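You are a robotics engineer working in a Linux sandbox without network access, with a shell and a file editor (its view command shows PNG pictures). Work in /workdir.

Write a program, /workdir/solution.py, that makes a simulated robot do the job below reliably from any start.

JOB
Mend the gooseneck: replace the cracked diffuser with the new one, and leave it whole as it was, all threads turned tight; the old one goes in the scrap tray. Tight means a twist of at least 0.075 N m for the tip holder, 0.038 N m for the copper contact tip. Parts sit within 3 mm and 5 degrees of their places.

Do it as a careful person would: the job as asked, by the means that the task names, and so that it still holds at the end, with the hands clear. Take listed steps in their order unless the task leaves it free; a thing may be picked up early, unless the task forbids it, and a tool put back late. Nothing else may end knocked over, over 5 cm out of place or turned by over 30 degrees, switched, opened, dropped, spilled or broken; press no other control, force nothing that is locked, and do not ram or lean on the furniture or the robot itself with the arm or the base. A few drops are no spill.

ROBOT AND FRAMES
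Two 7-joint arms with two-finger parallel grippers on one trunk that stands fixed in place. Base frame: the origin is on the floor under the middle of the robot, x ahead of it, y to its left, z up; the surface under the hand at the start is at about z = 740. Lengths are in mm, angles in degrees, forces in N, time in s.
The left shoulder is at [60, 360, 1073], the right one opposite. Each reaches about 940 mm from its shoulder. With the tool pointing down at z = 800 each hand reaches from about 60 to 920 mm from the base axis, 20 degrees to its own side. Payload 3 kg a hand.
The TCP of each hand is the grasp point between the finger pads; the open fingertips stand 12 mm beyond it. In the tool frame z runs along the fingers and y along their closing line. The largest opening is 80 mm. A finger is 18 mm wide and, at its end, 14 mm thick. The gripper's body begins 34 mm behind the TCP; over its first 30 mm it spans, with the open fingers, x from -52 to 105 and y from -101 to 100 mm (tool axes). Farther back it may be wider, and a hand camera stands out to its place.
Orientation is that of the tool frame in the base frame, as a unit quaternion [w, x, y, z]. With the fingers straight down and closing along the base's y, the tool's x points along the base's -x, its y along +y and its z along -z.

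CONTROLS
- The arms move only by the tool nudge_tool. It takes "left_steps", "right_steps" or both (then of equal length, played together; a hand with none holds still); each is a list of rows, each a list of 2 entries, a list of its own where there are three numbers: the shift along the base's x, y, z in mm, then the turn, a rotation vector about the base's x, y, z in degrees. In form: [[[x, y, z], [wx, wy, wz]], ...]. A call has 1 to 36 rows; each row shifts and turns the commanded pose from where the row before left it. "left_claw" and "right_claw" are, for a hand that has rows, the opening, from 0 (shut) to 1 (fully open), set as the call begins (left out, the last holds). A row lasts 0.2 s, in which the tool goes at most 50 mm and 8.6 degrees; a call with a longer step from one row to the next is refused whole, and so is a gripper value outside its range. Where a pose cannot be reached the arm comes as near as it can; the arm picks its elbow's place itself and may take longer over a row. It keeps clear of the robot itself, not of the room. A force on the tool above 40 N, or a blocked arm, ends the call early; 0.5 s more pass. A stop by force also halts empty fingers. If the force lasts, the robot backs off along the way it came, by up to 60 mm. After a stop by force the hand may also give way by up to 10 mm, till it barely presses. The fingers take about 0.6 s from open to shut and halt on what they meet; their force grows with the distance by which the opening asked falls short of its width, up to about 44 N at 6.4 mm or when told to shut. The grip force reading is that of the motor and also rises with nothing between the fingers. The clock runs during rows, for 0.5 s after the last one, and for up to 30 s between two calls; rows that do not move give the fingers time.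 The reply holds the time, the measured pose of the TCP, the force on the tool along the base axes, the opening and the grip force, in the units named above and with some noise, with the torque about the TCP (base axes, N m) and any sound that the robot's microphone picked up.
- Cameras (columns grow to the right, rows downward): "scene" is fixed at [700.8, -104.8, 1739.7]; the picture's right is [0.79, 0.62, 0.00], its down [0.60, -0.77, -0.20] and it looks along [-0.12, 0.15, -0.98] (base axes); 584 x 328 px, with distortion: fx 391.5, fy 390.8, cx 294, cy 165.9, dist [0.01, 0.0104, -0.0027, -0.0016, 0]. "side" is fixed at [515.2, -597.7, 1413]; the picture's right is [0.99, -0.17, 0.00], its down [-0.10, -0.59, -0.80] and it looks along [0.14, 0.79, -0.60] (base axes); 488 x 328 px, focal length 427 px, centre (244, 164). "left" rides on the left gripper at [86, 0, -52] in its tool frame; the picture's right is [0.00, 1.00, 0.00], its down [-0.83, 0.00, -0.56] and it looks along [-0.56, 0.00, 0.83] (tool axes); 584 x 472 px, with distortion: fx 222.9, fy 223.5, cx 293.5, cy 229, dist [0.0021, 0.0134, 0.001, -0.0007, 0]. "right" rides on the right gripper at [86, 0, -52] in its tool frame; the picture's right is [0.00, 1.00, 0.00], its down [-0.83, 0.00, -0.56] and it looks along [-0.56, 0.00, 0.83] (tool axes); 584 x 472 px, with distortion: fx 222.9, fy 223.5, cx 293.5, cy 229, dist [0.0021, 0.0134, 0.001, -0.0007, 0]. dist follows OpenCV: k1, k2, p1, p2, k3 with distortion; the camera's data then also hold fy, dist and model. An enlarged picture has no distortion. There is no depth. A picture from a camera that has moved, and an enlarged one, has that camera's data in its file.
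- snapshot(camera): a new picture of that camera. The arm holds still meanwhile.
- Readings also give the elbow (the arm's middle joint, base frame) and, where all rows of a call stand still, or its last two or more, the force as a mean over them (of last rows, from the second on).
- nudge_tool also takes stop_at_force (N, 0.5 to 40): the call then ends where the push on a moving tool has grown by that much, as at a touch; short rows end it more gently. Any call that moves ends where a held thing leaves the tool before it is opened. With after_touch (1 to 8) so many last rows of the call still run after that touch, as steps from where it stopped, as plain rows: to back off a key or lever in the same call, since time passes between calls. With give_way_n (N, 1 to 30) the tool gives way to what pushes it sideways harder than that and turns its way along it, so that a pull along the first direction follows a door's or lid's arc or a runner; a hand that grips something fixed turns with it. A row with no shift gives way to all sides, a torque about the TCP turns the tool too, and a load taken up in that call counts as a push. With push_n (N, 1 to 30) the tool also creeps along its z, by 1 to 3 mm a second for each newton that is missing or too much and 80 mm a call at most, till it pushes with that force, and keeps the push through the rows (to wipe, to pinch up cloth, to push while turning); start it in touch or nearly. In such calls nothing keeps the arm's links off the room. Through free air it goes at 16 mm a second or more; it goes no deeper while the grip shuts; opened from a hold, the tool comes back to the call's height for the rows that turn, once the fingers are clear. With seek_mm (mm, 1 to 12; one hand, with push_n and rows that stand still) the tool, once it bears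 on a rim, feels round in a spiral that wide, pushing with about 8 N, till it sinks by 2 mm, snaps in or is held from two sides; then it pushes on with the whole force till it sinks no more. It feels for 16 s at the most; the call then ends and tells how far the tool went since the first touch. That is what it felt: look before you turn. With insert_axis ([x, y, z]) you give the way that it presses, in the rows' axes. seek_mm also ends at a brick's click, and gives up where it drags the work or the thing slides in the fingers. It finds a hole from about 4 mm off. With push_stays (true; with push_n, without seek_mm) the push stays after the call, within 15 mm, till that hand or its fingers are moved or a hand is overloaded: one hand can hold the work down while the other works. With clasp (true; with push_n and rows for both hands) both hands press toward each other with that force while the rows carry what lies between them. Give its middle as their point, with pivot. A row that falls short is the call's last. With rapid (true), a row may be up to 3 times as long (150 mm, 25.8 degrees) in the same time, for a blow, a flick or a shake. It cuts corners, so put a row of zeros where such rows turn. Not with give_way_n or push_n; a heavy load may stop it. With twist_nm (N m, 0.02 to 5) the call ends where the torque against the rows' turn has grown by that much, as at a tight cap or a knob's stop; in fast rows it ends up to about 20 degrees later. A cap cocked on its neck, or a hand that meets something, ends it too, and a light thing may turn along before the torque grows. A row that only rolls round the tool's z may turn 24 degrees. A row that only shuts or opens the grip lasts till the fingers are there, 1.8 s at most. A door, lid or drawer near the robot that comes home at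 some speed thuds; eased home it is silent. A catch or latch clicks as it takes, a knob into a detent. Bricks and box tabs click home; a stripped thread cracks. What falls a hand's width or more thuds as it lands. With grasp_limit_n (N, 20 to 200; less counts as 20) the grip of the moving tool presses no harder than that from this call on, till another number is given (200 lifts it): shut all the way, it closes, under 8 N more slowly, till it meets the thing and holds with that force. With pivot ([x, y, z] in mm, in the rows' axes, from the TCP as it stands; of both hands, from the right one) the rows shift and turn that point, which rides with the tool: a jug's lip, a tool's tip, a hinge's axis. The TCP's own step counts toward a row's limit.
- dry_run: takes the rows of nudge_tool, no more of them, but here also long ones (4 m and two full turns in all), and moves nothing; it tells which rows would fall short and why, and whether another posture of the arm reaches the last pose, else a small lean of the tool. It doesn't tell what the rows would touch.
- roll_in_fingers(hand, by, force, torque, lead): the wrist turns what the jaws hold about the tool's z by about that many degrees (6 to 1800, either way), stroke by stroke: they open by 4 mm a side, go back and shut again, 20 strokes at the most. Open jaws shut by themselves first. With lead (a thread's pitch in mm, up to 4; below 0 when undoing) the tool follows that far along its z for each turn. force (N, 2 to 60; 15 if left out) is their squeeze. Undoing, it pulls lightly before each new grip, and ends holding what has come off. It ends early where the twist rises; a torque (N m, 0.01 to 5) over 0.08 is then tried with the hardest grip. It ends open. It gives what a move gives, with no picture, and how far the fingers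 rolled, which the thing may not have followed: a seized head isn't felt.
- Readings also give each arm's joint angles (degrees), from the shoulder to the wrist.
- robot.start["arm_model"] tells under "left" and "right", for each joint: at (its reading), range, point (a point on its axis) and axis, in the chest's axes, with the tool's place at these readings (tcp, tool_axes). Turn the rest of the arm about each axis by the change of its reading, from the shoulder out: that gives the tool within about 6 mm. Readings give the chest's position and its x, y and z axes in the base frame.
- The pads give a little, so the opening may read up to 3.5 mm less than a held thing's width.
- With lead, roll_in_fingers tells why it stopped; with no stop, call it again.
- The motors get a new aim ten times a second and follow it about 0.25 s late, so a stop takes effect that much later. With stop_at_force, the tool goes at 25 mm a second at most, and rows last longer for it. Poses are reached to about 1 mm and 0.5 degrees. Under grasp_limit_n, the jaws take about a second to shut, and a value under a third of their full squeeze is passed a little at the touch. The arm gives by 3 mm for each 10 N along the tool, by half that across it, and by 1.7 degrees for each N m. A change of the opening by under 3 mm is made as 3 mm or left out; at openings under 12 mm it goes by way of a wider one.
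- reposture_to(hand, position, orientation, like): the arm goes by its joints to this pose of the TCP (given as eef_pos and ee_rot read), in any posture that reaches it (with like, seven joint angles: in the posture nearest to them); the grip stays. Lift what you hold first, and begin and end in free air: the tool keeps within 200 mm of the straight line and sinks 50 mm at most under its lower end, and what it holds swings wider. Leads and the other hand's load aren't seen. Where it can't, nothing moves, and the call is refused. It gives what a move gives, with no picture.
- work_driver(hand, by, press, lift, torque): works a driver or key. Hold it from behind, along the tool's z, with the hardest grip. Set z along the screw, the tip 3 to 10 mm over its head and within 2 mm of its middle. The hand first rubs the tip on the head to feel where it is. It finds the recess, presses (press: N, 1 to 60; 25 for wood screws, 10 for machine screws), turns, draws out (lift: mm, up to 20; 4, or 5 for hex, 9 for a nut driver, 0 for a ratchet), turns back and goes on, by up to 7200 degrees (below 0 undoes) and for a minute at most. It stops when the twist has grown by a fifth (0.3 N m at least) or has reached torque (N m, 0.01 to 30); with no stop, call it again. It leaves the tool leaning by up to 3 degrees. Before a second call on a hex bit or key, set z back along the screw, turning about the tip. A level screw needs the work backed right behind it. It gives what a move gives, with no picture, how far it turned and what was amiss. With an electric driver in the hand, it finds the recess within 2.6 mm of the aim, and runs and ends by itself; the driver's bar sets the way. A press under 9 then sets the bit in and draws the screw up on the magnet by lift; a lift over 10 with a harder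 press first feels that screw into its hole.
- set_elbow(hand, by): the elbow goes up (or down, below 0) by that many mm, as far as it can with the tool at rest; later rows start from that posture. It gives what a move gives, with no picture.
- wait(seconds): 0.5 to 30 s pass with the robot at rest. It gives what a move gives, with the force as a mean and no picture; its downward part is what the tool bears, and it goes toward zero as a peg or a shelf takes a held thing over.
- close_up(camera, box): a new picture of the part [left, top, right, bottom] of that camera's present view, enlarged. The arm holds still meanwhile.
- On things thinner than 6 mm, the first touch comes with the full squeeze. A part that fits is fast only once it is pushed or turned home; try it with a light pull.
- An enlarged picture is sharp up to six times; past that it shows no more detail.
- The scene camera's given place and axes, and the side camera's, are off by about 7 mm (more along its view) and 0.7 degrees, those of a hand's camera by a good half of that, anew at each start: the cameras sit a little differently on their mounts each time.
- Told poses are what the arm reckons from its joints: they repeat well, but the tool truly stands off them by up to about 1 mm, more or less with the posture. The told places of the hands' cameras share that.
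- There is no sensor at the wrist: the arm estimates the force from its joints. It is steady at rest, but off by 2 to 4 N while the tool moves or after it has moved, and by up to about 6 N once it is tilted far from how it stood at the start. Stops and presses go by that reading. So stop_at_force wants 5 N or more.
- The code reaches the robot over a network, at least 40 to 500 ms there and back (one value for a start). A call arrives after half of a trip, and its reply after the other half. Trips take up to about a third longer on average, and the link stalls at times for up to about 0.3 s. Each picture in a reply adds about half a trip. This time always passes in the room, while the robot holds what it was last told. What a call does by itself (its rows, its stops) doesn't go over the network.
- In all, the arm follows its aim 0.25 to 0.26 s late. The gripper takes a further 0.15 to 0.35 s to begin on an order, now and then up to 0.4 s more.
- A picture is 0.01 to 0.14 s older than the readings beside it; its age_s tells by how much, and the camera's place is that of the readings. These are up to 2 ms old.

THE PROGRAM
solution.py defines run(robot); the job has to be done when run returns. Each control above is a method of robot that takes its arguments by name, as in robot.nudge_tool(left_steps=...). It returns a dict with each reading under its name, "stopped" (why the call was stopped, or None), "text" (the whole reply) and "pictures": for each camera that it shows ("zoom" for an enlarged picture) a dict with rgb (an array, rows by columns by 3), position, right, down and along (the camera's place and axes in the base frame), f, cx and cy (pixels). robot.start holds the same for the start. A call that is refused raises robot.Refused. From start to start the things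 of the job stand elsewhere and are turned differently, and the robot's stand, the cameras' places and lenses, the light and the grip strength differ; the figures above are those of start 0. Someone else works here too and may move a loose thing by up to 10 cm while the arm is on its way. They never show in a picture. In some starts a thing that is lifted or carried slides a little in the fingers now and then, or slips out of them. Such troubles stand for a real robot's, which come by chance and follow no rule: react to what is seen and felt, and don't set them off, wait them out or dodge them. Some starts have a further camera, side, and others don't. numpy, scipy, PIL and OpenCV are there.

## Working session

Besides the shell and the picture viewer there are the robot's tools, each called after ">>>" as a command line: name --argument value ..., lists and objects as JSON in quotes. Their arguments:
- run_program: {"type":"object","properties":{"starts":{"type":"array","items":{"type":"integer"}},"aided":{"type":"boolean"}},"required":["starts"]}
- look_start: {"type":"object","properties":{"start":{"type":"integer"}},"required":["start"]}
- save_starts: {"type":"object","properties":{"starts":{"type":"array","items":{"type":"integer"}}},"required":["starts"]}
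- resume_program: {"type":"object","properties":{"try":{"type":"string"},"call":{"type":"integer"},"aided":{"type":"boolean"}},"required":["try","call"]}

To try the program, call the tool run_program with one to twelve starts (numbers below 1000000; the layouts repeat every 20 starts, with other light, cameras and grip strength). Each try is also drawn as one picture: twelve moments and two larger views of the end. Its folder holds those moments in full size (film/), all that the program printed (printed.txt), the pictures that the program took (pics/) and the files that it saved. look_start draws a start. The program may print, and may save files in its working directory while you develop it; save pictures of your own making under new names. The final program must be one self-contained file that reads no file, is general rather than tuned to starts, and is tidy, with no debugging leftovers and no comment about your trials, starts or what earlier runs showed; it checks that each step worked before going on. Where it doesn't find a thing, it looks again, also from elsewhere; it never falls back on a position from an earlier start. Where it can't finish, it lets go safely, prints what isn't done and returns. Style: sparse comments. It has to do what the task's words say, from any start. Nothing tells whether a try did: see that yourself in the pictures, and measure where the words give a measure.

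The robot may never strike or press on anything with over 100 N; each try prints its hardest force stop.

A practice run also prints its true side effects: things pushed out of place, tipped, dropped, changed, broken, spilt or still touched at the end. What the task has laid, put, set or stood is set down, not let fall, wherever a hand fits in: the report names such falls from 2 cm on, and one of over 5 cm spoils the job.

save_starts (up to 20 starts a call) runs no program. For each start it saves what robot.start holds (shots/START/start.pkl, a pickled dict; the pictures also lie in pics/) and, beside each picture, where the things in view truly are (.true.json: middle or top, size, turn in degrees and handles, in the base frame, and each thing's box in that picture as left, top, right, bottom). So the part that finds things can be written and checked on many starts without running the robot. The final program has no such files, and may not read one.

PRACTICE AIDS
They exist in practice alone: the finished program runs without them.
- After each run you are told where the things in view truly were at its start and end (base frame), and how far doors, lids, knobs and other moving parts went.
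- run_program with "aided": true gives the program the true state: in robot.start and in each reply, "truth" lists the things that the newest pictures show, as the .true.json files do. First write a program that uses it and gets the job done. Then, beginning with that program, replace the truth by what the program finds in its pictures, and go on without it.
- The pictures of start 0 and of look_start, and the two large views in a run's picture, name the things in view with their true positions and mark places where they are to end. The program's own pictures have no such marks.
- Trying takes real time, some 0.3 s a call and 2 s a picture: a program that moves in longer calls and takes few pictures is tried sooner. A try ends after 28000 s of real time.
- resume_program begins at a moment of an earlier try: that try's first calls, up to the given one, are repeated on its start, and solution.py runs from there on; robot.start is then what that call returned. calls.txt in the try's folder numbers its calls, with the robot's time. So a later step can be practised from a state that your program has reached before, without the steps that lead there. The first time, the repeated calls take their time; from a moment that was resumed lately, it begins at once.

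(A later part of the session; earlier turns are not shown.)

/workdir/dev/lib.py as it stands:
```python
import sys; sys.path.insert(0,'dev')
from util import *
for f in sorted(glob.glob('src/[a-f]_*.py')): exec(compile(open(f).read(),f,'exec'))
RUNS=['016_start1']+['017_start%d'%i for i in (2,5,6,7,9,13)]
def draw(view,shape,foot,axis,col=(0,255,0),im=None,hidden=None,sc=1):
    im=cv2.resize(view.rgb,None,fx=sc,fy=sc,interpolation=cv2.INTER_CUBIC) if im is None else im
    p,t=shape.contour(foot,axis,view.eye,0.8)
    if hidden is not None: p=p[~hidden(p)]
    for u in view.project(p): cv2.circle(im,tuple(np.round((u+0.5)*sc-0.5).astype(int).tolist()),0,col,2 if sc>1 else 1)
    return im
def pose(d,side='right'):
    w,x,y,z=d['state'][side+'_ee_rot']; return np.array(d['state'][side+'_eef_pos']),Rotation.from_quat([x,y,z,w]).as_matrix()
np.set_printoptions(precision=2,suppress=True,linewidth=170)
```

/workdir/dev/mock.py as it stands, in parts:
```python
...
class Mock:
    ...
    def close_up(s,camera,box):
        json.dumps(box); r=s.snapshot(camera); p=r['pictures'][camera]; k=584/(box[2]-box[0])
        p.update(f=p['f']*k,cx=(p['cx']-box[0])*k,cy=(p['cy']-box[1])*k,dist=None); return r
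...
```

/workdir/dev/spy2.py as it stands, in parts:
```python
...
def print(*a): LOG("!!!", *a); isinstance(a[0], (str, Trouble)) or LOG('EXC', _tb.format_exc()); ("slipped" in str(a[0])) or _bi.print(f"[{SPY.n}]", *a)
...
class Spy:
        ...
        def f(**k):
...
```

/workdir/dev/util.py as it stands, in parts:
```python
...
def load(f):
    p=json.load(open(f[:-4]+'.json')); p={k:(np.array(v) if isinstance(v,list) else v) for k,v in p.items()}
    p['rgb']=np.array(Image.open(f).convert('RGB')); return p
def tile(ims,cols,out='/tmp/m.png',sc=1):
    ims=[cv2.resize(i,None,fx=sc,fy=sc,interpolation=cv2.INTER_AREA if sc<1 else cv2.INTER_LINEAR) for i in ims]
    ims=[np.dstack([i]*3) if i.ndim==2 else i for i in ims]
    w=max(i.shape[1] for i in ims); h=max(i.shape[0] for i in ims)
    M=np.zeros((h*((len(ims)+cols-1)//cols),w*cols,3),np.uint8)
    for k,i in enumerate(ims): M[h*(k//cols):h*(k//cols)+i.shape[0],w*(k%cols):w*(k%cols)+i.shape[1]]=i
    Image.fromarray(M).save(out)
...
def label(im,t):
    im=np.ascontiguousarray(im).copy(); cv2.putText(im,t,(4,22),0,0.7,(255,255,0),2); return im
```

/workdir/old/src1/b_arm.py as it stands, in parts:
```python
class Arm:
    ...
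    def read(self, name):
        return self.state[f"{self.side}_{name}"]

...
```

```bash
cd /workdir && cat src/c_plan.py src/d_bench.py; sed -n 292,301p src/f_job.py
```

```text
CELL = 3.0
GRID = np.stack(np.meshgrid(np.arange(270, 1110, CELL), np.arange(-900, 780, CELL), [0.0], indexing="ij"), -1)[:, :, 0]


class Plan:
    """A hand camera's picture laid flat on a level, without the part that the fingers hide."""

    def __init__(self, view, level):
        self.points = GRID + level * UP
        pixels = view.project(self.points)
        self.seen = view.shows(pixels, 2) & (pixels[..., 1] < view.centre[1] + 0.25 * view.f)
        rgb = sample(view.rgb, pixels)
        rgb[~self.seen] = np.median(rgb[self.seen], 0)
        self.tones = tones_of(rgb)
        self.table = np.median(self.tones[self.seen], 0)
        self.red = self.seen & ((self.tones - self.table) @ [0, 1, -1] > 1.0)

    def spots(self, part, leaflet, count):
        """The places that most look like a compact thing of the part's colour."""
        tones = np.where(ndimage.binary_dilation(self.red)[..., None], self.table, self.tones)
        signal = cv2.GaussianBlur(tones @ np.float32([1, 0, 0] if part.pale else [0, 0.6, 1]), (0, 0), 1.2)
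        half = int((0.65 * part.shape.length + 15) / CELL)
        spread = []
        for dx, dy, _ in np.round(half * heading(np.arange(0, 180, 15))).astype(int).tolist():
            line = cv2.line(np.zeros((2 * half + 1,) * 2, np.uint8), (half - dx, half - dy), (half + dx, half + dy), 1)
            spread.append(cv2.morphologyEx(signal, cv2.MORPH_OPEN, line))
        usable = ndimage.binary_erosion(self.seen, iterations=2)
        blobs = cv2.GaussianBlur((signal - np.max(spread, 0)) * usable, (0, 0), part.shape.radius / 6)
        if leaflet:
            depth, side = np.moveaxis(leaflet.local(self.points)[..., :2] + [leaflet.DEPTH / 2, 0], -1, 0)
            blobs[(depth > -3) & (np.abs(side) < leaflet.WIDTH / 2 + 10 + 0.7 * depth)] *= 0.2
        peaks = (blobs == ndimage.maximum_filter(blobs, 15)) & (blobs > 0.04)
        return self.points[peaks][np.argsort(-blobs[peaks])[:count]]

    def plain(self, spot, radius):
        near = apart(self.points, spot) < radius
        detail = cv2.GaussianBlur(self.tones, (0, 0), 1.0) - cv2.GaussianBlur(self.tones, (0, 0), 3.0)
        return self.seen[near].mean() > 0.6 and np.abs(detail[near & ndimage.binary_erosion(self.seen, iterations=6)]).max() < 0.16


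def find_tray(view, floor):
    """What is red both at the rim's level and at the bench's is the tray's footprint."""
    red = Plan(view, floor + Tray.HEIGHT).red & Plan(view, floor).red
    labels, count = ndimage.label(ndimage.binary_closing(red, iterations=3))
    areas = np.bincount(labels.ravel(), minlength=count + 2)[1:] * CELL ** 2
    if areas.max() < 7000:
        return None
    (x, y), (a, b), angle = cv2.minAreaRect(GRID[labels == areas.argmax() + 1][:, :2].astype(np.float32))
    return Tray(np.array([x, y]), angle if a > b else angle + 90)


def find_stand_yaw(plans, post):
    """The stand's base plate is bluer than the bench around it."""
    points = np.vstack([plan.points[plan.seen] for plan in plans])
    blue = np.concatenate([np.clip((plan.table - plan.tones[plan.seen]) @ [0, 2, 1], 0, 0.3) for plan in plans])

    def contrast(yaw):
        gap = stand_prisms(post, np.inf, yaw)[0].distance(points)
        return (np.sign(gap) * (0.1 - blue))[np.abs(gap) < 12].sum()

    return max(range(0, 360, 15), key=contrast)


def find_leaflet(plans):
    """The leaflet's foot is a long straight step from the table up to white."""
    best = 0.0, None
    for yaw in np.arange(-50.0, 51):
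        forward, side = heading(yaw), heading(yaw + 90)
        feet = np.array([820.0, 0, 0]) + np.arange(-240, 270, CELL)[:, None, None] * forward + np.arange(-600, 600, 6.0)[:, None] * side
        cells = [((feet + k * forward - GRID[0, 0]) / CELL)[..., 1::-1] for k in (-7, 5)]
        steps, weights = 0.02, 0.1
        for plan in plans:
            (near, near_seen), (far, far_seen) = (np.moveaxis(sample(np.dstack([plan.tones[..., 0], plan.seen]), c), -1, 0) for c in cells)
            seen = near_seen * far_seen > 0.99
            steps, weights = steps + seen * np.clip(far - near, 0, 0.6), weights + seen
        scores = ndimage.uniform_filter1d(steps / weights, int(Leaflet.WIDTH / 6), axis=1, mode="constant")
        if scores.max() > best[0]:
            best = scores.max(), Leaflet(feet.reshape(-1, 3)[scores.argmax()] + forward * Leaflet.DEPTH / 2, yaw)
    return best[1] if best[0] > 0.28 else None


def block(x, y, z, spacing=9.0):
    spans = [np.linspace(a, b, int(np.ceil((b - a) / spacing)) + 1) for a, b in (x, y, z)]
    return np.stack(np.meshgrid(*spans), -1).reshape(-1, 3)


# Palm, motor housing, side box, camera bracket, camera and wrist, in the tool frame.
HAND_BODY = np.vstack([
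    block((-21, 21), (-102, 102), (-60, -34), 15), block((-26, 26), (-104, 104), (-125, -70), 28),
    block((-52, -28), (-16, 16), (-82, -45), 16), block((30, 80), (-6, 6), (-95, -68), 17),
    block((76, 108), (-16, 16), (-80, -62), 18), block((90, 95), (-16, 16), (-49, -49), 16),
    np.vstack([46 * heading(np.arange(0.0, 360, 24)) - z * UP for z in range(108, 260, 25)])])


def finger_points(opening):
    half = opening / 2
    finger = np.vstack([block((-9, 9), (half, half + 14), (-4, 12), 7), block((-10, 10), (half + 4, half + 26), (-34, -18), 11)])
    return np.vstack([finger, finger * [1, -1, 1]])


@lru_cache
def hand_points(opening):
    """The hand, with the way that its fingers go as they close on a part."""
    return np.vstack([HAND_BODY] + [finger_points(gap) for gap in np.linspace(min(opening, 20), opening, 1 + int(opening / 24))])


class Prism:
    """An upright obstacle with a rounded rectangle for its footprint; one can see through under its bottom."""

    def __init__(self, centre, half, top, yaw=0.0, radius=0.0, bottom=0.0):
        self.centre, self.half, self.top, self.radius = at_height(centre, 0), np.array(half), top, radius
        self.yaw, self.frame, self.bottom = yaw, turn(UP * yaw), bottom

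    def local(self, points):
        return (points - self.centre) @ self.frame

    def distance(self, points):
        gap = np.abs(self.local(points)[..., :2]) - self.half
        side = np.linalg.norm(np.maximum(gap, 0), axis=-1) + np.minimum(gap.max(-1), 0) - self.radius
        above = points[..., 2] - self.top
        return np.hypot(np.maximum(side, 0), np.maximum(above, 0)) + np.minimum(np.maximum(side, above), 0)


class Leaflet(Prism):
    """A board that leans back, away from the robot."""
    WIDTH, DEPTH, HEIGHT = 420.0, 193.0, 265.0

    def __init__(self, centre, yaw):
        super().__init__(centre, (self.DEPTH / 2, self.WIDTH / 2 + 8), TABLE_Z + self.HEIGHT, yaw)

    def distance(self, points):
        normal = unit(np.array([-self.HEIGHT, 0.0, self.DEPTH]))
        face = (self.local(points) - [-self.DEPTH / 2, 0, TABLE_Z]) @ normal
        return np.maximum(face, super().distance(points))


class Tray(Prism):
    HEIGHT, BOTTOM, WALL = 30.0, 4.0, 8.0

    def __init__(self, centre, yaw):
        super().__init__(centre, (70, 50), TABLE_Z + self.HEIGHT, yaw)

    def room(self, points):
        """How far the points lie inside the walls."""
        return (self.half - self.WALL - np.abs(self.local(points)[..., :2])).min(-1)

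    def distance(self, points):
        return np.maximum(self.room(points), super().distance(points))


PLATE = 8.0


def stand_prisms(post, floor, yaw):
    """Base plate, clamp, gooseneck, bare post and bolts; yaw is the bearing from the post to the clamp."""
    def prism(x, y, half, top, radius=0.0, bottom=0.0):
        return Prism(post + turn(UP * yaw) @ [x, y, 0], half, floor + top, yaw, radius, floor + bottom)

    bolts = [prism(x, y, (0, 0), 14, 7) for x in (-12, 112) for y in (-33, 33)]
    return [prism(50, 0, (75, 45), PLATE), prism(48, 0, (27, 20), 70), prism(12, 0, (12, 0), 82, 9, 45),
            prism(0, 0, (0, 0), 116, 12, 85), prism(0, 0, (0, 0), 146, 6, 85)] + bolts


def clearance(obstacles, points):
    return min(obstacle.distance(points).min() for obstacle in obstacles)
    def examine(self, hand, part, spot, least=0.68):
        """Looks closely for the part about a spot: standing, lying or, beside other things, leaning."""
        shape = part.shape
        view = hand.zoom(spot, 32 + shape.length / 2)
        crowded = clearance(self.obstacles(part), at_height(spot, self.floor + 5)) < shape.length / 2 + 10
        rises = np.radians([-part.slope, -25, -12, 12, 25, 45] if crowded else [-part.slope])
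        axes = [UP] + [heading(float(a)) * np.cos(rise) + UP * np.sin(rise) for rise in rises for a in range(0, 360, 12)]
        guesses = []
        for base, axis in product({self.ground(spot + 12 * heading(float(a))) for a in range(0, 360, 90)}, axes):
            middle = view.on_level(view.project(spot), base - part.lowest(axis[2]) + axis[2] * shape.length / 2)
```

```bash
cd /workdir && rm -rf old/src6 && cp -r src old/src6 && cat src/[a-f]_*.py > solution.py && python -m pyflakes solution.py; python -c "import ast;ast.parse(open('/workdir/solution.py').read())"; grep -n "open(\|pickle\|truth\|print(" solution.py; wc solution.py
```

```text
1399:                print(trouble)
1407:                print(trouble)
1436:        print("Not done: " + "; ".join(undone) + "." if undone else "The gooseneck is mended.")
 1441  8561 71872 solution.py
python3.13: No module named pyflakes
```

>>> run_program --starts '[100,101,102,103,104,105,106,107,108,109,110,111]'

```text
start 100: the program ran to its end; ended at 895 s after 340 calls; force stops 0; side effects: none; picture: runs/038_start100/film.png
truly, at the start (base frame, mm): new diffuser middle [707.0, -142.0, 752.0], turned 175.0 degrees; copper contact tip middle [660.0, -60.0, 906.0], turned -90.0 degrees; copper gas nozzle middle [660.0, -60.0, 879.0], turned -90.0 degrees; scrap tray inside top [680.0, 210.0, 744.0], turned -90.0 degrees; scrap tray middle [680.0, 210.0, 755.0], turned -90.0 degrees
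truly, at the end (base frame, mm): new diffuser middle [660.0, -60.0, 867.0], turned 78.0 degrees; copper gas nozzle middle [660.0, -60.0, 879.0], turned -90.0 degrees; cracked diffuser middle [679.0, 209.0, 756.0], turned -90.0 degrees; scrap tray inside top [680.0, 210.0, 744.0], turned -90.0 degrees
the new diffuser slipped out of the fingers
the tip holder is not in its seat
The gooseneck is mended.

start 101: the program ran to its end; ended at 627 s after 258 calls; force stops 0; side effects: none; picture: runs/038_start101/film.png
truly, at the start (base frame, mm): new diffuser middle [685.0, -264.0, 752.0], turned 176.0 degrees; copper contact tip middle [710.0, -160.0, 906.0], turned -90.0 degrees; copper gas nozzle middle [710.0, -160.0, 879.0], turned -90.0 degrees; scrap tray inside top [730.0, 110.0, 744.0], turned -90.0 degrees; scrap tray middle [730.0, 110.0, 755.0], turned -90.0 degrees
truly, at the end (base frame, mm): new diffuser middle [710.0, -160.0, 867.0], turned 148.0 degrees; copper gas nozzle middle [710.0, -160.0, 879.0], turned -90.0 degrees; cracked diffuser middle [729.0, 111.0, 756.0], turned -30.0 degrees; scrap tray inside top [730.0, 110.0, 744.0], turned -90.0 degrees
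the contact tip is not to be seen in the nozzle
the contact tip is not to be seen in the nozzle
The gooseneck is mended.

start 102: the program ran to its end; ended at 540 s after 215 calls; force stops 0; side effects: none; picture: runs/038_start102/film.png
truly, at the start (base frame, mm): new diffuser middle [790.0, -61.0, 752.0], turned 135.0 degrees; copper contact tip middle [660.0, -60.0, 906.0], turned -90.0 degrees; copper gas nozzle middle [660.0, -60.0, 879.0], turned -90.0 degrees; scrap tray inside top [680.0, 210.0, 744.0], turned -90.0 degrees; scrap tray middle [680.0, 210.0, 755.0], turned -90.0 degrees
truly, at the end (base frame, mm): new diffuser middle [660.0, -59.0, 867.0], turned 24.0 degrees; copper gas nozzle middle [661.0, -59.0, 879.0], turned -90.0 degrees; cracked diffuser middle [680.0, 211.0, 756.0], turned -90.0 degrees; scrap tray inside top [680.0, 210.0, 744.0], turned -90.0 degrees
The gooseneck is mended.

start 103: the program ran to its end; ended at 590 s after 234 calls; force stops 0; side effects: none; picture: runs/038_start103/film.png
truly, at the start (base frame, mm): new diffuser middle [696.0, -172.0, 752.0], turned -63.0 degrees; copper contact tip middle [710.0, -10.0, 906.0], turned -90.0 degrees; copper gas nozzle middle [710.0, -10.0, 879.0], turned -90.0 degrees; scrap tray inside top [730.0, 260.0, 744.0], turned -90.0 degrees
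truly, at the end (base frame, mm): new diffuser middle [710.0, -10.0, 867.0], turned -156.0 degrees; tip holder middle [710.0, -10.0, 888.0], turned 150.0 degrees; copper contact tip middle [710.0, -10.0, 906.0], turned 150.0 degrees; copper gas nozzle middle [711.0, -10.0, 879.0], turned -90.0 degrees; cracked diffuser middle [728.0, 258.0, 756.0], turned -91.0 degrees; scrap tray inside top [730.0, 260.0, 744.0], turned -90.0 degrees
the tip holder slipped out of the fingers
The gooseneck is mended.

start 104: the program ran to its end; ended at 637 s after 292 calls; force stops 0; side effects: none; picture: runs/038_start104/film.png
truly, at the start (base frame, mm): new diffuser middle [801.0, -158.0, 752.0], turned -151.0 degrees; copper contact tip middle [660.0, -60.0, 906.0], turned -90.0 degrees; copper gas nozzle middle [660.0, -60.0, 879.0], turned -90.0 degrees; scrap tray inside top [680.0, 210.0, 744.0], turned -90.0 degrees; scrap tray middle [680.0, 210.0, 755.0], turned -90.0 degrees
truly, at the end (base frame, mm): new diffuser middle [660.0, -60.0, 867.0], turned 148.0 degrees; copper gas nozzle middle [660.0, -60.0, 879.0], turned -90.0 degrees; cracked diffuser middle [680.0, 210.0, 756.0], turned -91.0 degrees; scrap tray inside top [680.0, 210.0, 744.0], turned -90.0 degrees
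the new diffuser slipped out of the fingers
The gooseneck is mended.

start 105: the program ran to its end; ended at 560 s after 221 calls; force stops 0; side effects: none; picture: runs/038_start105/film.png
truly, at the start (base frame, mm): new diffuser middle [528.0, 10.0, 752.0], turned 157.0 degrees; copper gas nozzle middle [660.0, 40.0, 879.0], turned -90.0 degrees; scrap tray inside top [680.0, 310.0, 744.0], turned -90.0 degrees
truly, at the end (base frame, mm): new diffuser middle [660.0, 40.0, 867.0], turned 113.0 degrees; copper gas nozzle middle [660.0, 40.0, 879.0], turned -90.0 degrees; cracked diffuser middle [678.0, 310.0, 756.0], turned -90.0 degrees; scrap tray inside top [680.0, 310.0, 744.0], turned -90.0 degrees
The gooseneck is mended.

start 106: the program ran to its end; ended at 546 s after 215 calls; force stops 0; side effects: none; picture: runs/038_start106/film.png
truly, at the start (base frame, mm): new diffuser middle [804.0, -120.0, 752.0], turned -120.0 degrees; copper contact tip middle [660.0, -160.0, 906.0], turned -90.0 degrees; copper gas nozzle middle [660.0, -160.0, 879.0], turned -90.0 degrees; scrap tray inside top [680.0, 110.0, 744.0], turned -90.0 degrees; scrap tray middle [680.0, 110.0, 755.0], turned -90.0 degrees
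truly, at the end (base frame, mm): new diffuser middle [660.0, -160.0, 867.0], turned -141.0 degrees; copper gas nozzle middle [660.0, -160.0, 879.0], turned -90.0 degrees; cracked diffuser middle [676.0, 109.0, 756.0], turned -90.0 degrees; scrap tray inside top [680.0, 110.0, 744.0], turned -90.0 degrees
The gooseneck is mended.

start 107: the program ran to its end; ended at 573 s after 207 calls; force stops 0; side effects: none; picture: runs/038_start107/film.png
truly, at the start (base frame, mm): new diffuser middle [710.0, -161.0, 752.0], turned 128.0 degrees; copper contact tip middle [660.0, -60.0, 906.0], turned -90.0 degrees; copper gas nozzle middle [660.0, -60.0, 879.0], turned -90.0 degrees; scrap tray inside top [680.0, 210.0, 744.0], turned -90.0 degrees
truly, at the end (base frame, mm): new diffuser middle [660.0, -60.0, 867.0], turned 138.0 degrees; copper gas nozzle middle [660.0, -60.0, 879.0], turned -90.0 degrees; cracked diffuser middle [680.0, 209.0, 756.0], turned -90.0 degrees; scrap tray inside top [680.0, 210.0, 744.0], turned -90.0 degrees
The gooseneck is mended.

start 108: the program ran to its end; ended at 524 s after 219 calls; force stops 0; side effects: none; picture: runs/038_start108/film.png
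truly, at the start (base frame, mm): new diffuser middle [805.0, -206.0, 752.0], turned 79.0 degrees; copper contact tip middle [660.0, -60.0, 906.0], turned -90.0 degrees; copper gas nozzle middle [660.0, -60.0, 879.0], turned -90.0 degrees; scrap tray inside top [680.0, 210.0, 744.0], turned -90.0 degrees; scrap tray middle [680.0, 210.0, 755.0], turned -90.0 degrees
truly, at the end (base frame, mm): new diffuser middle [660.0, -60.0, 867.0], turned 69.0 degrees; copper gas nozzle middle [660.0, -60.0, 879.0], turned -90.0 degrees; cracked diffuser middle [679.0, 210.0, 756.0], turned -90.0 degrees; scrap tray inside top [680.0, 210.0, 744.0], turned -90.0 degrees
The gooseneck is mended.

start 109: the program ran to its end; ended at 211 s after 137 calls; force stops 0; side effects: none; picture: runs/038_start109/film.png
truly, at the start (base frame, mm): new diffuser middle [531.0, -268.0, 752.0], turned 61.0 degrees; copper contact tip middle [660.0, -60.0, 906.0], turned -90.0 degrees; copper gas nozzle middle [660.0, -60.0, 879.0], turned -90.0 degrees; scrap tray inside top [680.0, 210.0, 744.0], turned -90.0 degrees; scrap tray middle [680.0, 210.0, 755.0], turned -90.0 degrees
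truly, at the end (base frame, mm): new diffuser middle [531.0, -268.0, 752.0], turned 61.0 degrees; tip holder middle [660.0, -60.0, 888.0], turned -90.0 degrees; copper contact tip middle [660.0, -60.0, 906.0], turned -90.0 degrees; copper gas nozzle middle [660.0, -60.0, 879.0], turned -90.0 degrees; scrap tray inside top [680.0, 210.0, 744.0], turned -90.0 degrees
the contact tip is not to be seen in the nozzle
the contact tip is not to be seen in the nozzle
the contact tip is not to be seen in the nozzle
the contact tip is not to be seen in the nozzle
the contact tip is not to be seen in the nozzle
the contact tip is not to be seen in the nozzle
the contact tip is not to be seen in the nozzle
the contact tip is not to be seen in the nozzle
the contact tip is not to be seen in the nozzle
the contact tip is not to be seen in the nozzle
Not done: measure the gooseneck; measure it with the other hand; measure the scrap tray; take off the nozzle; unscrew the tip holder; put the cracked diffuser in the scrap tray; fit the new diffuser; screw the tip holder tight; tighten the contact tip; push the nozzle home; see that the cracked diffuser lies in the tray.

start 110: the program ran to its end; ended at 539 s after 226 calls; force stops 0; side effects: none; picture: runs/038_start110/film.png
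truly, at the start (base frame, mm): new diffuser middle [637.0, -243.0, 752.0], turned 176.0 degrees; copper contact tip middle [660.0, -160.0, 906.0], turned -90.0 degrees; copper gas nozzle middle [660.0, -160.0, 879.0], turned -90.0 degrees; scrap tray inside top [680.0, 110.0, 744.0], turned -90.0 degrees; scrap tray middle [680.0, 110.0, 755.0], turned -90.0 degrees
truly, at the end (base frame, mm): new diffuser middle [660.0, -160.0, 867.0], turned 136.0 degrees; copper contact tip middle [660.0, -160.0, 906.0], turned -91.0 degrees; copper gas nozzle middle [660.0, -160.0, 879.0], turned -90.0 degrees; cracked diffuser middle [679.0, 109.0, 756.0], turned -90.0 degrees; scrap tray inside top [680.0, 110.0, 744.0], turned -90.0 degrees
The gooseneck is mended.

start 111: the program ran to its end; ended at 528 s after 214 calls; force stops 0; side effects: none; picture: runs/038_start111/film.png
truly, at the start (base frame, mm): new diffuser middle [753.0, -219.0, 752.0], turned -122.0 degrees; copper gas nozzle middle [710.0, -10.0, 879.0], turned -90.0 degrees; scrap tray inside top [730.0, 260.0, 744.0], turned -90.0 degrees
truly, at the end (base frame, mm): new diffuser middle [710.0, -10.0, 867.0], turned -132.0 degrees; copper contact tip middle [710.0, -10.0, 906.0], turned -90.0 degrees; copper gas nozzle middle [710.0, -10.0, 879.0], turned -90.0 degrees; cracked diffuser middle [726.0, 261.0, 756.0], turned -90.0 degrees; scrap tray inside top [730.0, 260.0, 744.0], turned -90.0 degrees
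The gooseneck is mended.
```

```bash
cd /workdir && ls runs/038_start109/pics | head -60 | tr '\n' ' '; head -40 runs/038_start109/calls.txt | tr '\n' ';'; cat runs/038_start109/pics/$(ls runs/038_start109/pics | grep json | sed -n 9p) | head -c 900; cat dev/util.py; cat dev/show.py
```

```text
000_left.json 000_left.png 000_right.json 000_right.png 000_scene.json 000_scene.png 000_side.json 000_side.png 003_right.json 003_right.png 004_left.json 004_left.png 005_zoom.json 005_zoom.png 007_zoom.json 007_zoom.png 008_zoom.json 008_zoom.png 009_zoom.json 009_zoom.png 010_zoom.json 010_zoom.png 011_zoom.json 011_zoom.png 012_zoom.json 012_zoom.png 013_zoom.json 013_zoom.png 014_zoom.json 014_zoom.png 016_zoom.json 016_zoom.png 017_zoom.json 017_zoom.png 018_zoom.json 018_zoom.png 019_zoom.json 019_zoom.png 020_zoom.json 020_zoom.png 024_right.json 024_right.png 025_left.json 025_left.png 026_zoom.json 026_zoom.png 031_zoom.json 031_zoom.png 033_zoom.json 033_zoom.png 036_zoom.json 036_zoom.png 039_zoom.json 039_zoom.png 041_zoom.json 041_zoom.png 045_zoom.json 045_zoom.png 047_zoom.json 047_zoom.png 1 1.9 s nudge_tool;2 3.6 s nudge_tool;3 3.9 s snapshot;4 4.2 s snapshot;5 5.0 s close_up;6 5.8 s close_up;7 6.7 s close_up;8 7.5 s close_up;9 8.0 s close_up;10 8.5 s close_up;11 9.3 s close_up;12 9.9 s close_up;13 10.4 s close_up;14 11.2 s close_up;15 11.8 s close_up;16 12.3 s close_up;17 13.1 s close_up;18 13.5 s close_up;19 15.5 s nudge_tool;20 17.3 s nudge_tool;21 17.5 s snapshot;22 17.9 s snapshot;23 18.4 s close_up;24 21.2 s nudge_tool;25 23.5 s nudge_tool;26 24.5 s nudge_tool;27 24.8 s close_up;28 26.1 s nudge_tool;29 26.4 s close_up;30 30.1 s nudge_tool;31 30.4 s close_up;32 34.2 s nudge_tool;33 34.4 s close_up;34 35.8 s nudge_tool;35 36.0 s close_up;36 42.0 s nudge_tool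;37 43.0 s nudge_tool;38 43.2 s close_up;39 44.6 s nudge_tool;40 44.8 s close_up;{"position": [513.5, -215.2, 1181.5], "right": [-0.0001, 1.0, -0.0008], "down": [0.8276, 0.0006, 0.5613], "along": [0.5613, -0.0006, -0.8276], "f": 1327.8, "cx": -578.6, "cy": 735.2, "age_s": 0.094}import json,glob,os,pickle,numpy as np,cv2
from PIL import Image
def load(f):
    p=json.load(open(f[:-4]+'.json')); p={k:(np.array(v) if isinstance(v,list) else v) for k,v in p.items()}
    p['rgb']=np.array(Image.open(f).convert('RGB')); return p
def tile(ims,cols,out='/tmp/m.png',sc=1):
    ims=[cv2.resize(i,None,fx=sc,fy=sc,interpolation=cv2.INTER_AREA if sc<1 else cv2.INTER_LINEAR) for i in ims]
    ims=[np.dstack([i]*3) if i.ndim==2 else i for i in ims]
    w=max(i.shape[1] for i in ims); h=max(i.shape[0] for i in ims)
    M=np.zeros((h*((len(ims)+cols-1)//cols),w*cols,3),np.uint8)
    for k,i in enumerate(ims): M[h*(k//cols):h*(k//cols)+i.shape[0],w*(k%cols):w*(k%cols)+i.shape[1]]=i
    Image.fromarray(M).save(out)
def pk(f):
    d=pickle.load(open(f,'rb')); d['pic']['rgb']=cv2.imdecode(d['pic']['rgb'],1); d['f']=f
    d['T']={t['name']:t for t in d['truth'] or []}; return d
def label(im,t):
    im=np.ascontiguousarray(im).copy(); cv2.putText(im,t,(4,22),0,0.7,(255,255,0),2); return im
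exec(open('dev/lib.py').read())
ims=[]
for a in sys.argv[3:]:
    r,ns=a.split(':')
    for n in ns.split(','):
        for f in glob.glob(f'runs/{r}/d/{int(n):03d}_*.pk'):
            d=pk(f); v=View(d['pic']); im=np.clip(v.rgb.astype(float)*min(2.5,110/np.median(v.rgb)),0,255).astype(np.uint8); t=''
            for sh,(foot,axis,share),eye,axes in d['fits']:
                v.eye,v.axes=eye,axes; im=draw(v,globals()[sh],foot,axis,im=im); t+=f' {sh[:3]} {share:.2f}'
            ims.append(label(im,f'{r[-2:]}:{n}'+t))
tile(ims,int(sys.argv[1]),sc=float(sys.argv[2]))
```

```bash
cd /workdir && cat dev/lib.py; python - <<'EOF'
import sys; sys.path.insert(0,'dev')
from util import *
fs=sorted(glob.glob('runs/038_start109/pics/*.png'))
fs=[f for f in fs if 'scene' not in f and 'side' not in f and '000' not in f[-14:]]
sel=fs[:2]+fs[2:4]+fs[15:28]
tile([label(load(f)['rgb'],os.path.basename(f)[:-4]) for f in sel[:16]],4,sc=0.6)
print(len(fs))
EOF
```

```text
import sys; sys.path.insert(0,'dev')
from util import *
for f in sorted(glob.glob('src/[a-f]_*.py')): exec(compile(open(f).read(),f,'exec'))
RUNS=['016_start1']+['017_start%d'%i for i in (2,5,6,7,9,13)]
def draw(view,shape,foot,axis,col=(0,255,0),im=None,hidden=None,sc=1):
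    im=cv2.resize(view.rgb,None,fx=sc,fy=sc,interpolation=cv2.INTER_CUBIC) if im is None else im
    p,t=shape.contour(foot,axis,view.eye,0.8)
    if hidden is not None: p=p[~hidden(p)]
    for u in view.project(p): cv2.circle(im,tuple(np.round((u+0.5)*sc-0.5).astype(int).tolist()),0,col,2 if sc>1 else 1)
    return im
def pose(d,side='right'):
    w,x,y,z=d['state'][side+'_ee_rot']; return np.array(d['state'][side+'_eef_pos']),Rotation.from_quat([x,y,z,w]).as_matrix()
np.set_printoptions(precision=2,suppress=True,linewidth=170)
69
```

View /tmp/m.png

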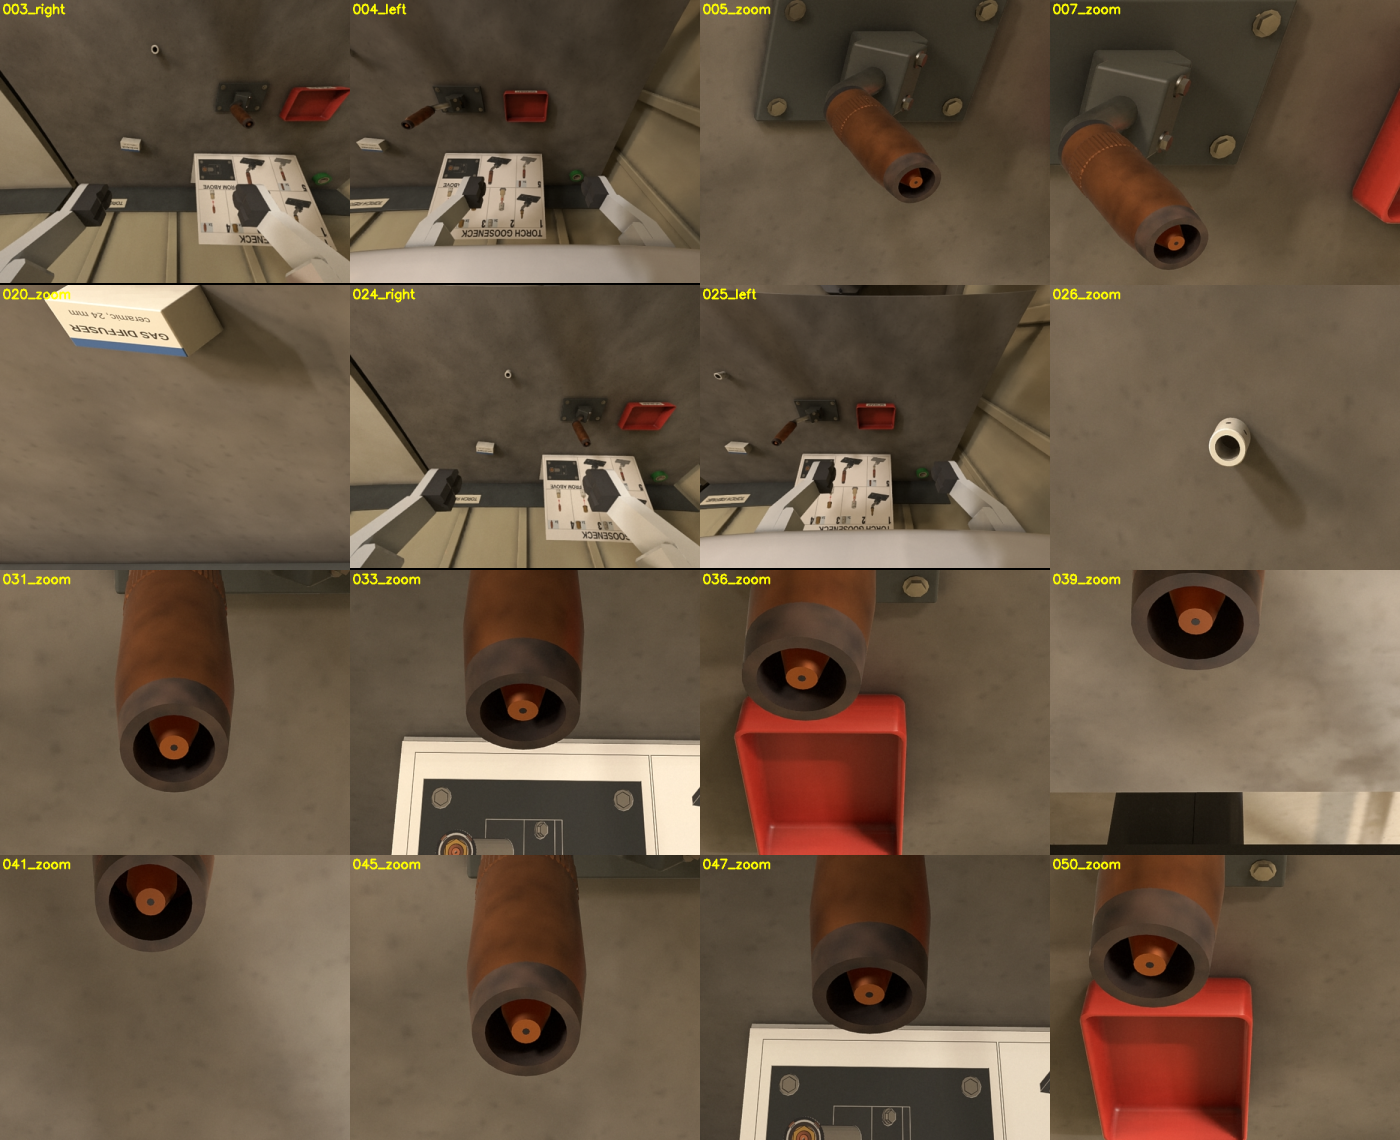

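```bash
cd /workdir && grep -h "CAL" runs/03[0-3]_*/log.txt | python -c "
import sys,re,numpy as np
M=[];F=[]
for l in sys.stdin:
    a=re.findall(r'\[([^\]]*)\]',l); M.append([float(x) for x in a[1].split()]); F.append(float(l.split('floor')[1]))
M=np.array(M); print(len(M),M.std(0).round(2),np.abs(M).max(0).round(2),min(F),max(F))"
grep -n "roll" runs/038_start100/calls.txt | tr '\n' ';'; ls runs/038_start100/pics | grep png | sed -n 55,200p | tr '\n' ' '
```

```text
96 [2.38 2.58 5.16 0.33 0.25 0.21] [ 8.52  7.24 13.47  0.99  0.64  0.6 ] 739.4 741.0
69:69 172.8 s roll_in_fingers;70:70 217.6 s roll_in_fingers;187:187 413.0 s roll_in_fingers;188:188 488.4 s roll_in_fingers;189:189 517.9 s roll_in_fingers;288:288 764.8 s roll_in_fingers;289:289 806.8 s roll_in_fingers;301:301 833.1 s roll_in_fingers;248_zoom.png 259_right.png 260_zoom.png 269_zoom.png 271_zoom.png 275_zoom.png 284_right.png 285_zoom.png 294_zoom.png 296_zoom.png 300_zoom.png 310_zoom.png 312_zoom.png 317_zoom.png 330_zoom.png 344_zoom.png 347_zoom.png 351_zoom.png 359_zoom.png 361_zoom.png 363_zoom.png 372_zoom.png 376_left.png 378_zoom.png 
```

```bash
cd /workdir && sed -n 160,215p runs/038_start100/calls.txt | tr '\n' ';'; python - <<'EOF'
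import sys; sys.path.insert(0,'dev')
from util import *
fs=sorted(glob.glob('runs/038_start100/pics/*.png'))
print([os.path.basename(f)[:-4] for f in fs])
sel=[f for f in fs if 172<int(os.path.basename(f)[:3])<250]
tile([label(load(f)['rgb'],os.path.basename(f)[:-4]) for f in sel[:16]],4,sc=0.6)
EOF
```

```text
160 352.5 s nudge_tool;161 352.8 s close_up;162 354.6 s nudge_tool;163 356.6 s nudge_tool;164 356.8 s close_up;165 357.3 s dry_run;166 358.9 s nudge_tool;167 361.1 s nudge_tool;168 361.3 s close_up;169 364.2 s nudge_tool;170 365.5 s nudge_tool;171 367.2 s nudge_tool;172 369.2 s nudge_tool;173 371.2 s nudge_tool;174 376.1 s nudge_tool;175 376.3 s close_up;176 378.9 s nudge_tool;177 379.1 s close_up;178 380.3 s nudge_tool;179 381.6 s nudge_tool;180 381.9 s close_up;181 383.1 s nudge_tool;182 384.0 s nudge_tool;183 384.9 s nudge_tool;184 385.8 s nudge_tool;185 387.2 s nudge_tool;186 392.9 s nudge_tool;187 413.0 s roll_in_fingers;188 488.4 s roll_in_fingers;189 517.9 s roll_in_fingers;190 519.6 s nudge_tool;191 521.5 s nudge_tool;192 521.8 s close_up;193 523.5 s nudge_tool;194 524.6 s nudge_tool;195 527.4 s wait;196 528.5 s nudge_tool;197 528.7 s close_up;198 530.7 s nudge_tool;199 530.9 s snapshot;200 531.2 s close_up;201 533.3 s nudge_tool;202 533.6 s close_up;203 542.2 s dry_run;204 546.5 s nudge_tool;205 557.1 s nudge_tool;206 558.8 s nudge_tool;207 563.3 s nudge_tool;208 565.0 s nudge_tool;209 567.3 s nudge_tool;210 571.6 s nudge_tool;211 571.8 s close_up;212 572.3 s dry_run;213 575.2 s nudge_tool;214 577.3 s nudge_tool;215 577.5 s close_up;['000_left', '000_right', '000_scene', '000_side', '003_right', '004_left', '005_zoom', '006_zoom', '011_zoom', '013_zoom', '016_zoom', '018_zoom', '021_zoom', '032_zoom', '034_zoom', '037_zoom', '039_zoom', '042_zoom', '045_left',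 '051_zoom', '061_right', '062_zoom', '073_zoom', '077_zoom', '092_right', '093_zoom', '102_zoom', '108_zoom', '117_left', '118_zoom', '128_left', '130_zoom', '133_zoom', '138_zoom', '151_right', '152_zoom', '154_zoom', '156_zoom', '161_zoom', '172_zoom', '175_zoom', '181_zoom', '187_zoom', '191_zoom', '195_zoom', '203_zoom', '205_zoom', '208_zoom', '223_zoom', '228_zoom', '230_right', '231_zoom', '233_zoom', '243_zoom', '248_zoom', '259_right', '260_zoom', '269_zoom', '271_zoom', '275_zoom', '284_right', '285_zoom', '294_zoom', '296_zoom', '300_zoom', '310_zoom', '312_zoom', '317_zoom', '330_zoom', '344_zoom', '347_zoom', '351_zoom', '359_zoom', '361_zoom', '363_zoom', '372_zoom', '376_left', '378_zoom']
```

View /tmp/m.png

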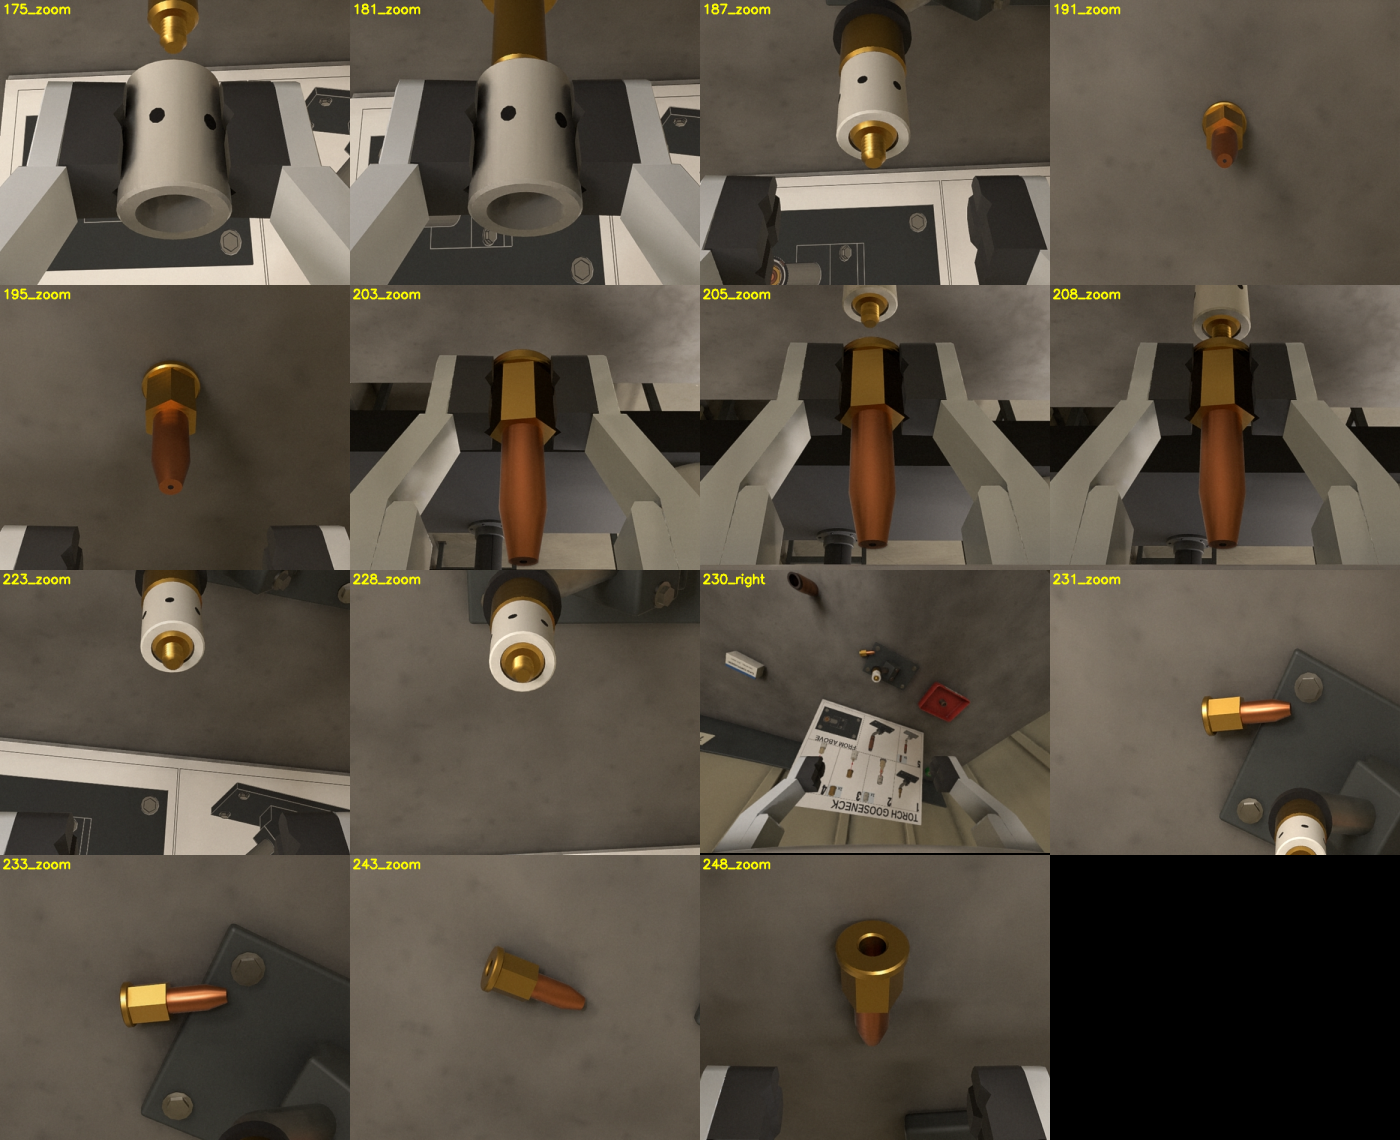

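```bash
cd /workdir && cp solution.py old/final1.py && cat > solution.py <<'EOF'
import numpy as np
def run(robot):
    s = robot.start
    print(s['text'][-1500:])
    p = robot.close_up(camera='right', box=[172, 130, 412, 325])
    print([(t['name'], t['centre'], t['yaw'], t['tilt']) for t in p['truth'] if 'tip' in t['name']])
EOF
```

```text
(no output)
```

>>> resume_program --try "038_start100" --call 185 --aided true

```text
start 100: the program ran to its end; ended at 388 s after 1 calls; force stops 0; side effects: tn holder is still touched; picture: runs/039_start100/film.png
truly, at the start (base frame, mm): new diffuser middle [707.0, -142.0, 752.0], turned 175.0 degrees; copper contact tip middle [660.0, -60.0, 906.0], turned -90.0 degrees; copper gas nozzle middle [660.0, -60.0, 879.0], turned -90.0 degrees; scrap tray inside top [680.0, 210.0, 744.0], turned -90.0 degrees; scrap tray middle [680.0, 210.0, 755.0], turned -90.0 degrees
truly, at the end (base frame, mm): new diffuser middle [660.0, -60.0, 867.0], turned 78.0 degrees; tip holder middle [662.0, -60.0, 895.0], turned -111.0 degrees; copper contact tip middle [662.0, -60.0, 913.0], turned -111.0 degrees; copper gas nozzle middle [584.0, -261.0, 782.0], turned -80.0 degrees; cracked diffuser middle [679.0, 209.0, 756.0], turned -90.0 degrees; scrap tray inside top [680.0, 210.0, 744.0], turned -90.0 degrees; gooseneck leaflet middle [943.0, 47.0, 873.0], turned -86.0 degrees; scrap tray middle [680.0, 210.0, 755.0], turned -90.0 degrees; spare parts carton middle [840.0, -390.0, 755.0], turned -98.0 degrees
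clock: 387.2
left_eef_pos: [420.4, 480.1, 1130.1]
left_ee_rot: [-0.002, 0.001, 1.0, 0.001]
left_force: [-0.7, 0.9, -0.4]
left_moment: [-0.16, -0.1, 0.05]
left_grip_width: 80.0
left_gripper_force: 0.0
left_joint angles: [-24.7, -32.2, 5.3, 141.0, 2.9, 71.2, -21.2]
left_elbow: [-26.0, 311.9, 1384.1]
right_eef_pos: [662.9, -60.1, 898.6]
right_ee_rot: [-0.002, 1.0, -0.002, -0.002]
right_force: [0.9, 1.1, 2.2]
right_moment: [0.1, -0.1, -0.13]
right_grip_width: 15.8
right_gripper_force: 38.7
right_joint angles: [0.6, 37.0, 30.1, 97.1, -22.2, 52.0, -140.3]
right_elbow: [307.0, -315.9, 1281.9]
right joints allow a turn about the tool's z of: [300.0, -80.0]
chest position: [0.1, -0.0, 1073.1]
chest axes: [[1.0, 0.0, 0.0], [0.0, 1.0, 0.0], [0.0, 0.0, 1.0]]
stopped in row 3 (right hand): the force on the tool changed by as much as was asked; the commanded pose now lies on the row's line, as far along as the tool got
[('tip holder', [662.0, -60.0, 895.0], -111.0, 0), ('copper contact tip', [662.0, -60.0, 913.0], -111.0, 0)]
```

>>> resume_program --try "038_start100" --call 186 --aided true

```text
start 100: the program ran to its end; ended at 393 s after 1 calls; force stops 0; side effects: tn holder is still touched; picture: runs/040_start100/film.png
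truly, at the start (base frame, mm): new diffuser middle [707.0, -142.0, 752.0], turned 175.0 degrees; copper contact tip middle [660.0, -60.0, 906.0], turned -90.0 degrees; copper gas nozzle middle [660.0, -60.0, 879.0], turned -90.0 degrees; scrap tray inside top [680.0, 210.0, 744.0], turned -90.0 degrees; scrap tray middle [680.0, 210.0, 755.0], turned -90.0 degrees
truly, at the end (base frame, mm): new diffuser middle [660.0, -60.0, 867.0], turned 78.0 degrees; tip holder middle [663.0, -60.0, 895.0], turned 69.0 degrees; copper contact tip middle [663.0, -61.0, 913.0], turned 69.0 degrees; copper gas nozzle middle [584.0, -261.0, 782.0], turned -80.0 degrees; cracked diffuser middle [679.0, 209.0, 756.0], turned -90.0 degrees; scrap tray inside top [680.0, 210.0, 744.0], turned -90.0 degrees; gooseneck leaflet middle [943.0, 47.0, 873.0], turned -86.0 degrees; scrap tray middle [680.0, 210.0, 755.0], turned -90.0 degrees; spare parts carton middle [840.0, -390.0, 755.0], turned -98.0 degrees
clock: 392.9
left_eef_pos: [420.2, 480.0, 1130.1]
left_ee_rot: [-0.002, 0.001, 1.0, 0.001]
left_force: [-1.5, 1.4, -0.4]
left_moment: [-0.19, -0.2, 0.06]
left_grip_width: 80.0
left_gripper_force: 0.0
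left_joint angles: [-24.6, -32.2, 5.3, 141.0, 2.9, 71.2, -21.2]
left_elbow: [-26.0, 311.9, 1384.1]
right_eef_pos: [662.6, -60.7, 898.7]
right_ee_rot: [-0.001, -0.002, 1.0, 0.004]
right_force: [0.9, 0.2, 4.8]
right_moment: [-0.18, 0.01, 0.1]
right_grip_width: 15.8
right_gripper_force: 38.7
right_joint angles: [27.0, 32.7, -0.7, 98.2, 1.1, 49.0, 25.4]
right_elbow: [274.0, -251.9, 1293.9]
right joints allow a turn about the tool's z of: [120.0, -260.0]
chest position: [-0.0, -0.0, 1073.1]
chest axes: [[1.0, 0.0, 0.0001], [0.0, 1.0, 0.0], [-0.0001, 0.0, 1.0]]
[('tip holder', [663.0, -60.0, 895.0], 69.0, 1), ('copper contact tip', [663.0, -61.0, 913.0], 69.0, 1)]
```

>>> resume_program --try "038_start100" --call 187 --aided true

```text
start 100: the program ran to its end; ended at 413 s after 1 calls; force stops 0; side effects: tn neck is still touched; picture: runs/041_start100/film.png
truly, at the start (base frame, mm): new diffuser middle [707.0, -142.0, 752.0], turned 175.0 degrees; copper contact tip middle [660.0, -60.0, 906.0], turned -90.0 degrees; copper gas nozzle middle [660.0, -60.0, 879.0], turned -90.0 degrees; scrap tray inside top [680.0, 210.0, 744.0], turned -90.0 degrees; scrap tray middle [680.0, 210.0, 755.0], turned -90.0 degrees
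truly, at the end (base frame, mm): new diffuser middle [660.0, -60.0, 867.0], turned 78.0 degrees; tip holder middle [656.0, -102.0, 750.0], turned 6.0 degrees; copper contact tip middle [646.0, -88.0, 752.0], turned 6.0 degrees; copper gas nozzle middle [584.0, -261.0, 782.0], turned -80.0 degrees; cracked diffuser middle [679.0, 209.0, 756.0], turned -90.0 degrees; scrap tray inside top [680.0, 210.0, 744.0], turned -90.0 degrees; gooseneck leaflet middle [943.0, 47.0, 873.0], turned -86.0 degrees; scrap tray middle [680.0, 210.0, 755.0], turned -90.0 degrees; spare parts carton middle [840.0, -390.0, 755.0], turned -98.0 degrees
clock: 413.0
left_eef_pos: [420.4, 480.1, 1130.1]
left_ee_rot: [-0.002, 0.001, 1.0, 0.001]
left_force: [-0.5, 1.0, -0.8]
left_mean force: [-0.42, 1.02, -0.83]
left_moment: [-0.07, -0.19, 0.14]
left_grip_width: 80.0
left_gripper_force: 0.1
left_joint angles: [-24.6, -32.2, 5.3, 141.0, 2.8, 71.2, -21.2]
left_elbow: [-25.9, 311.9, 1383.8]
right_eef_pos: [660.3, -59.9, 896.0]
right_ee_rot: [0.001, -0.644, 0.765, 0.001]
right_force: [1.2, 3.1, 0.9]
right_mean force: [0.41, 3.74, 0.97]
right_moment: [-0.18, 0.01, -0.11]
right_grip_width: 5.2
right_gripper_force: 23.5
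right_joint angles: [14.1, 33.6, 14.2, 98.5, -10.2, 49.1, -47.5]
right_elbow: [288.9, -282.1, 1292.2]
chest position: [0.1, -0.0, 1073.1]
chest axes: [[1.0, 0.0, 0.0], [0.0, 1.0, 0.0], [0.0, 0.0, 1.0]]
heard: thud
fingers rolled: 100.0
strokes: 2
stopped: the grip shut on nothing
[('tip holder', [656.0, -102.0, 750.0], 6.0, 82), ('copper contact tip', [646.0, -88.0, 752.0], 6.0, 82)]
```

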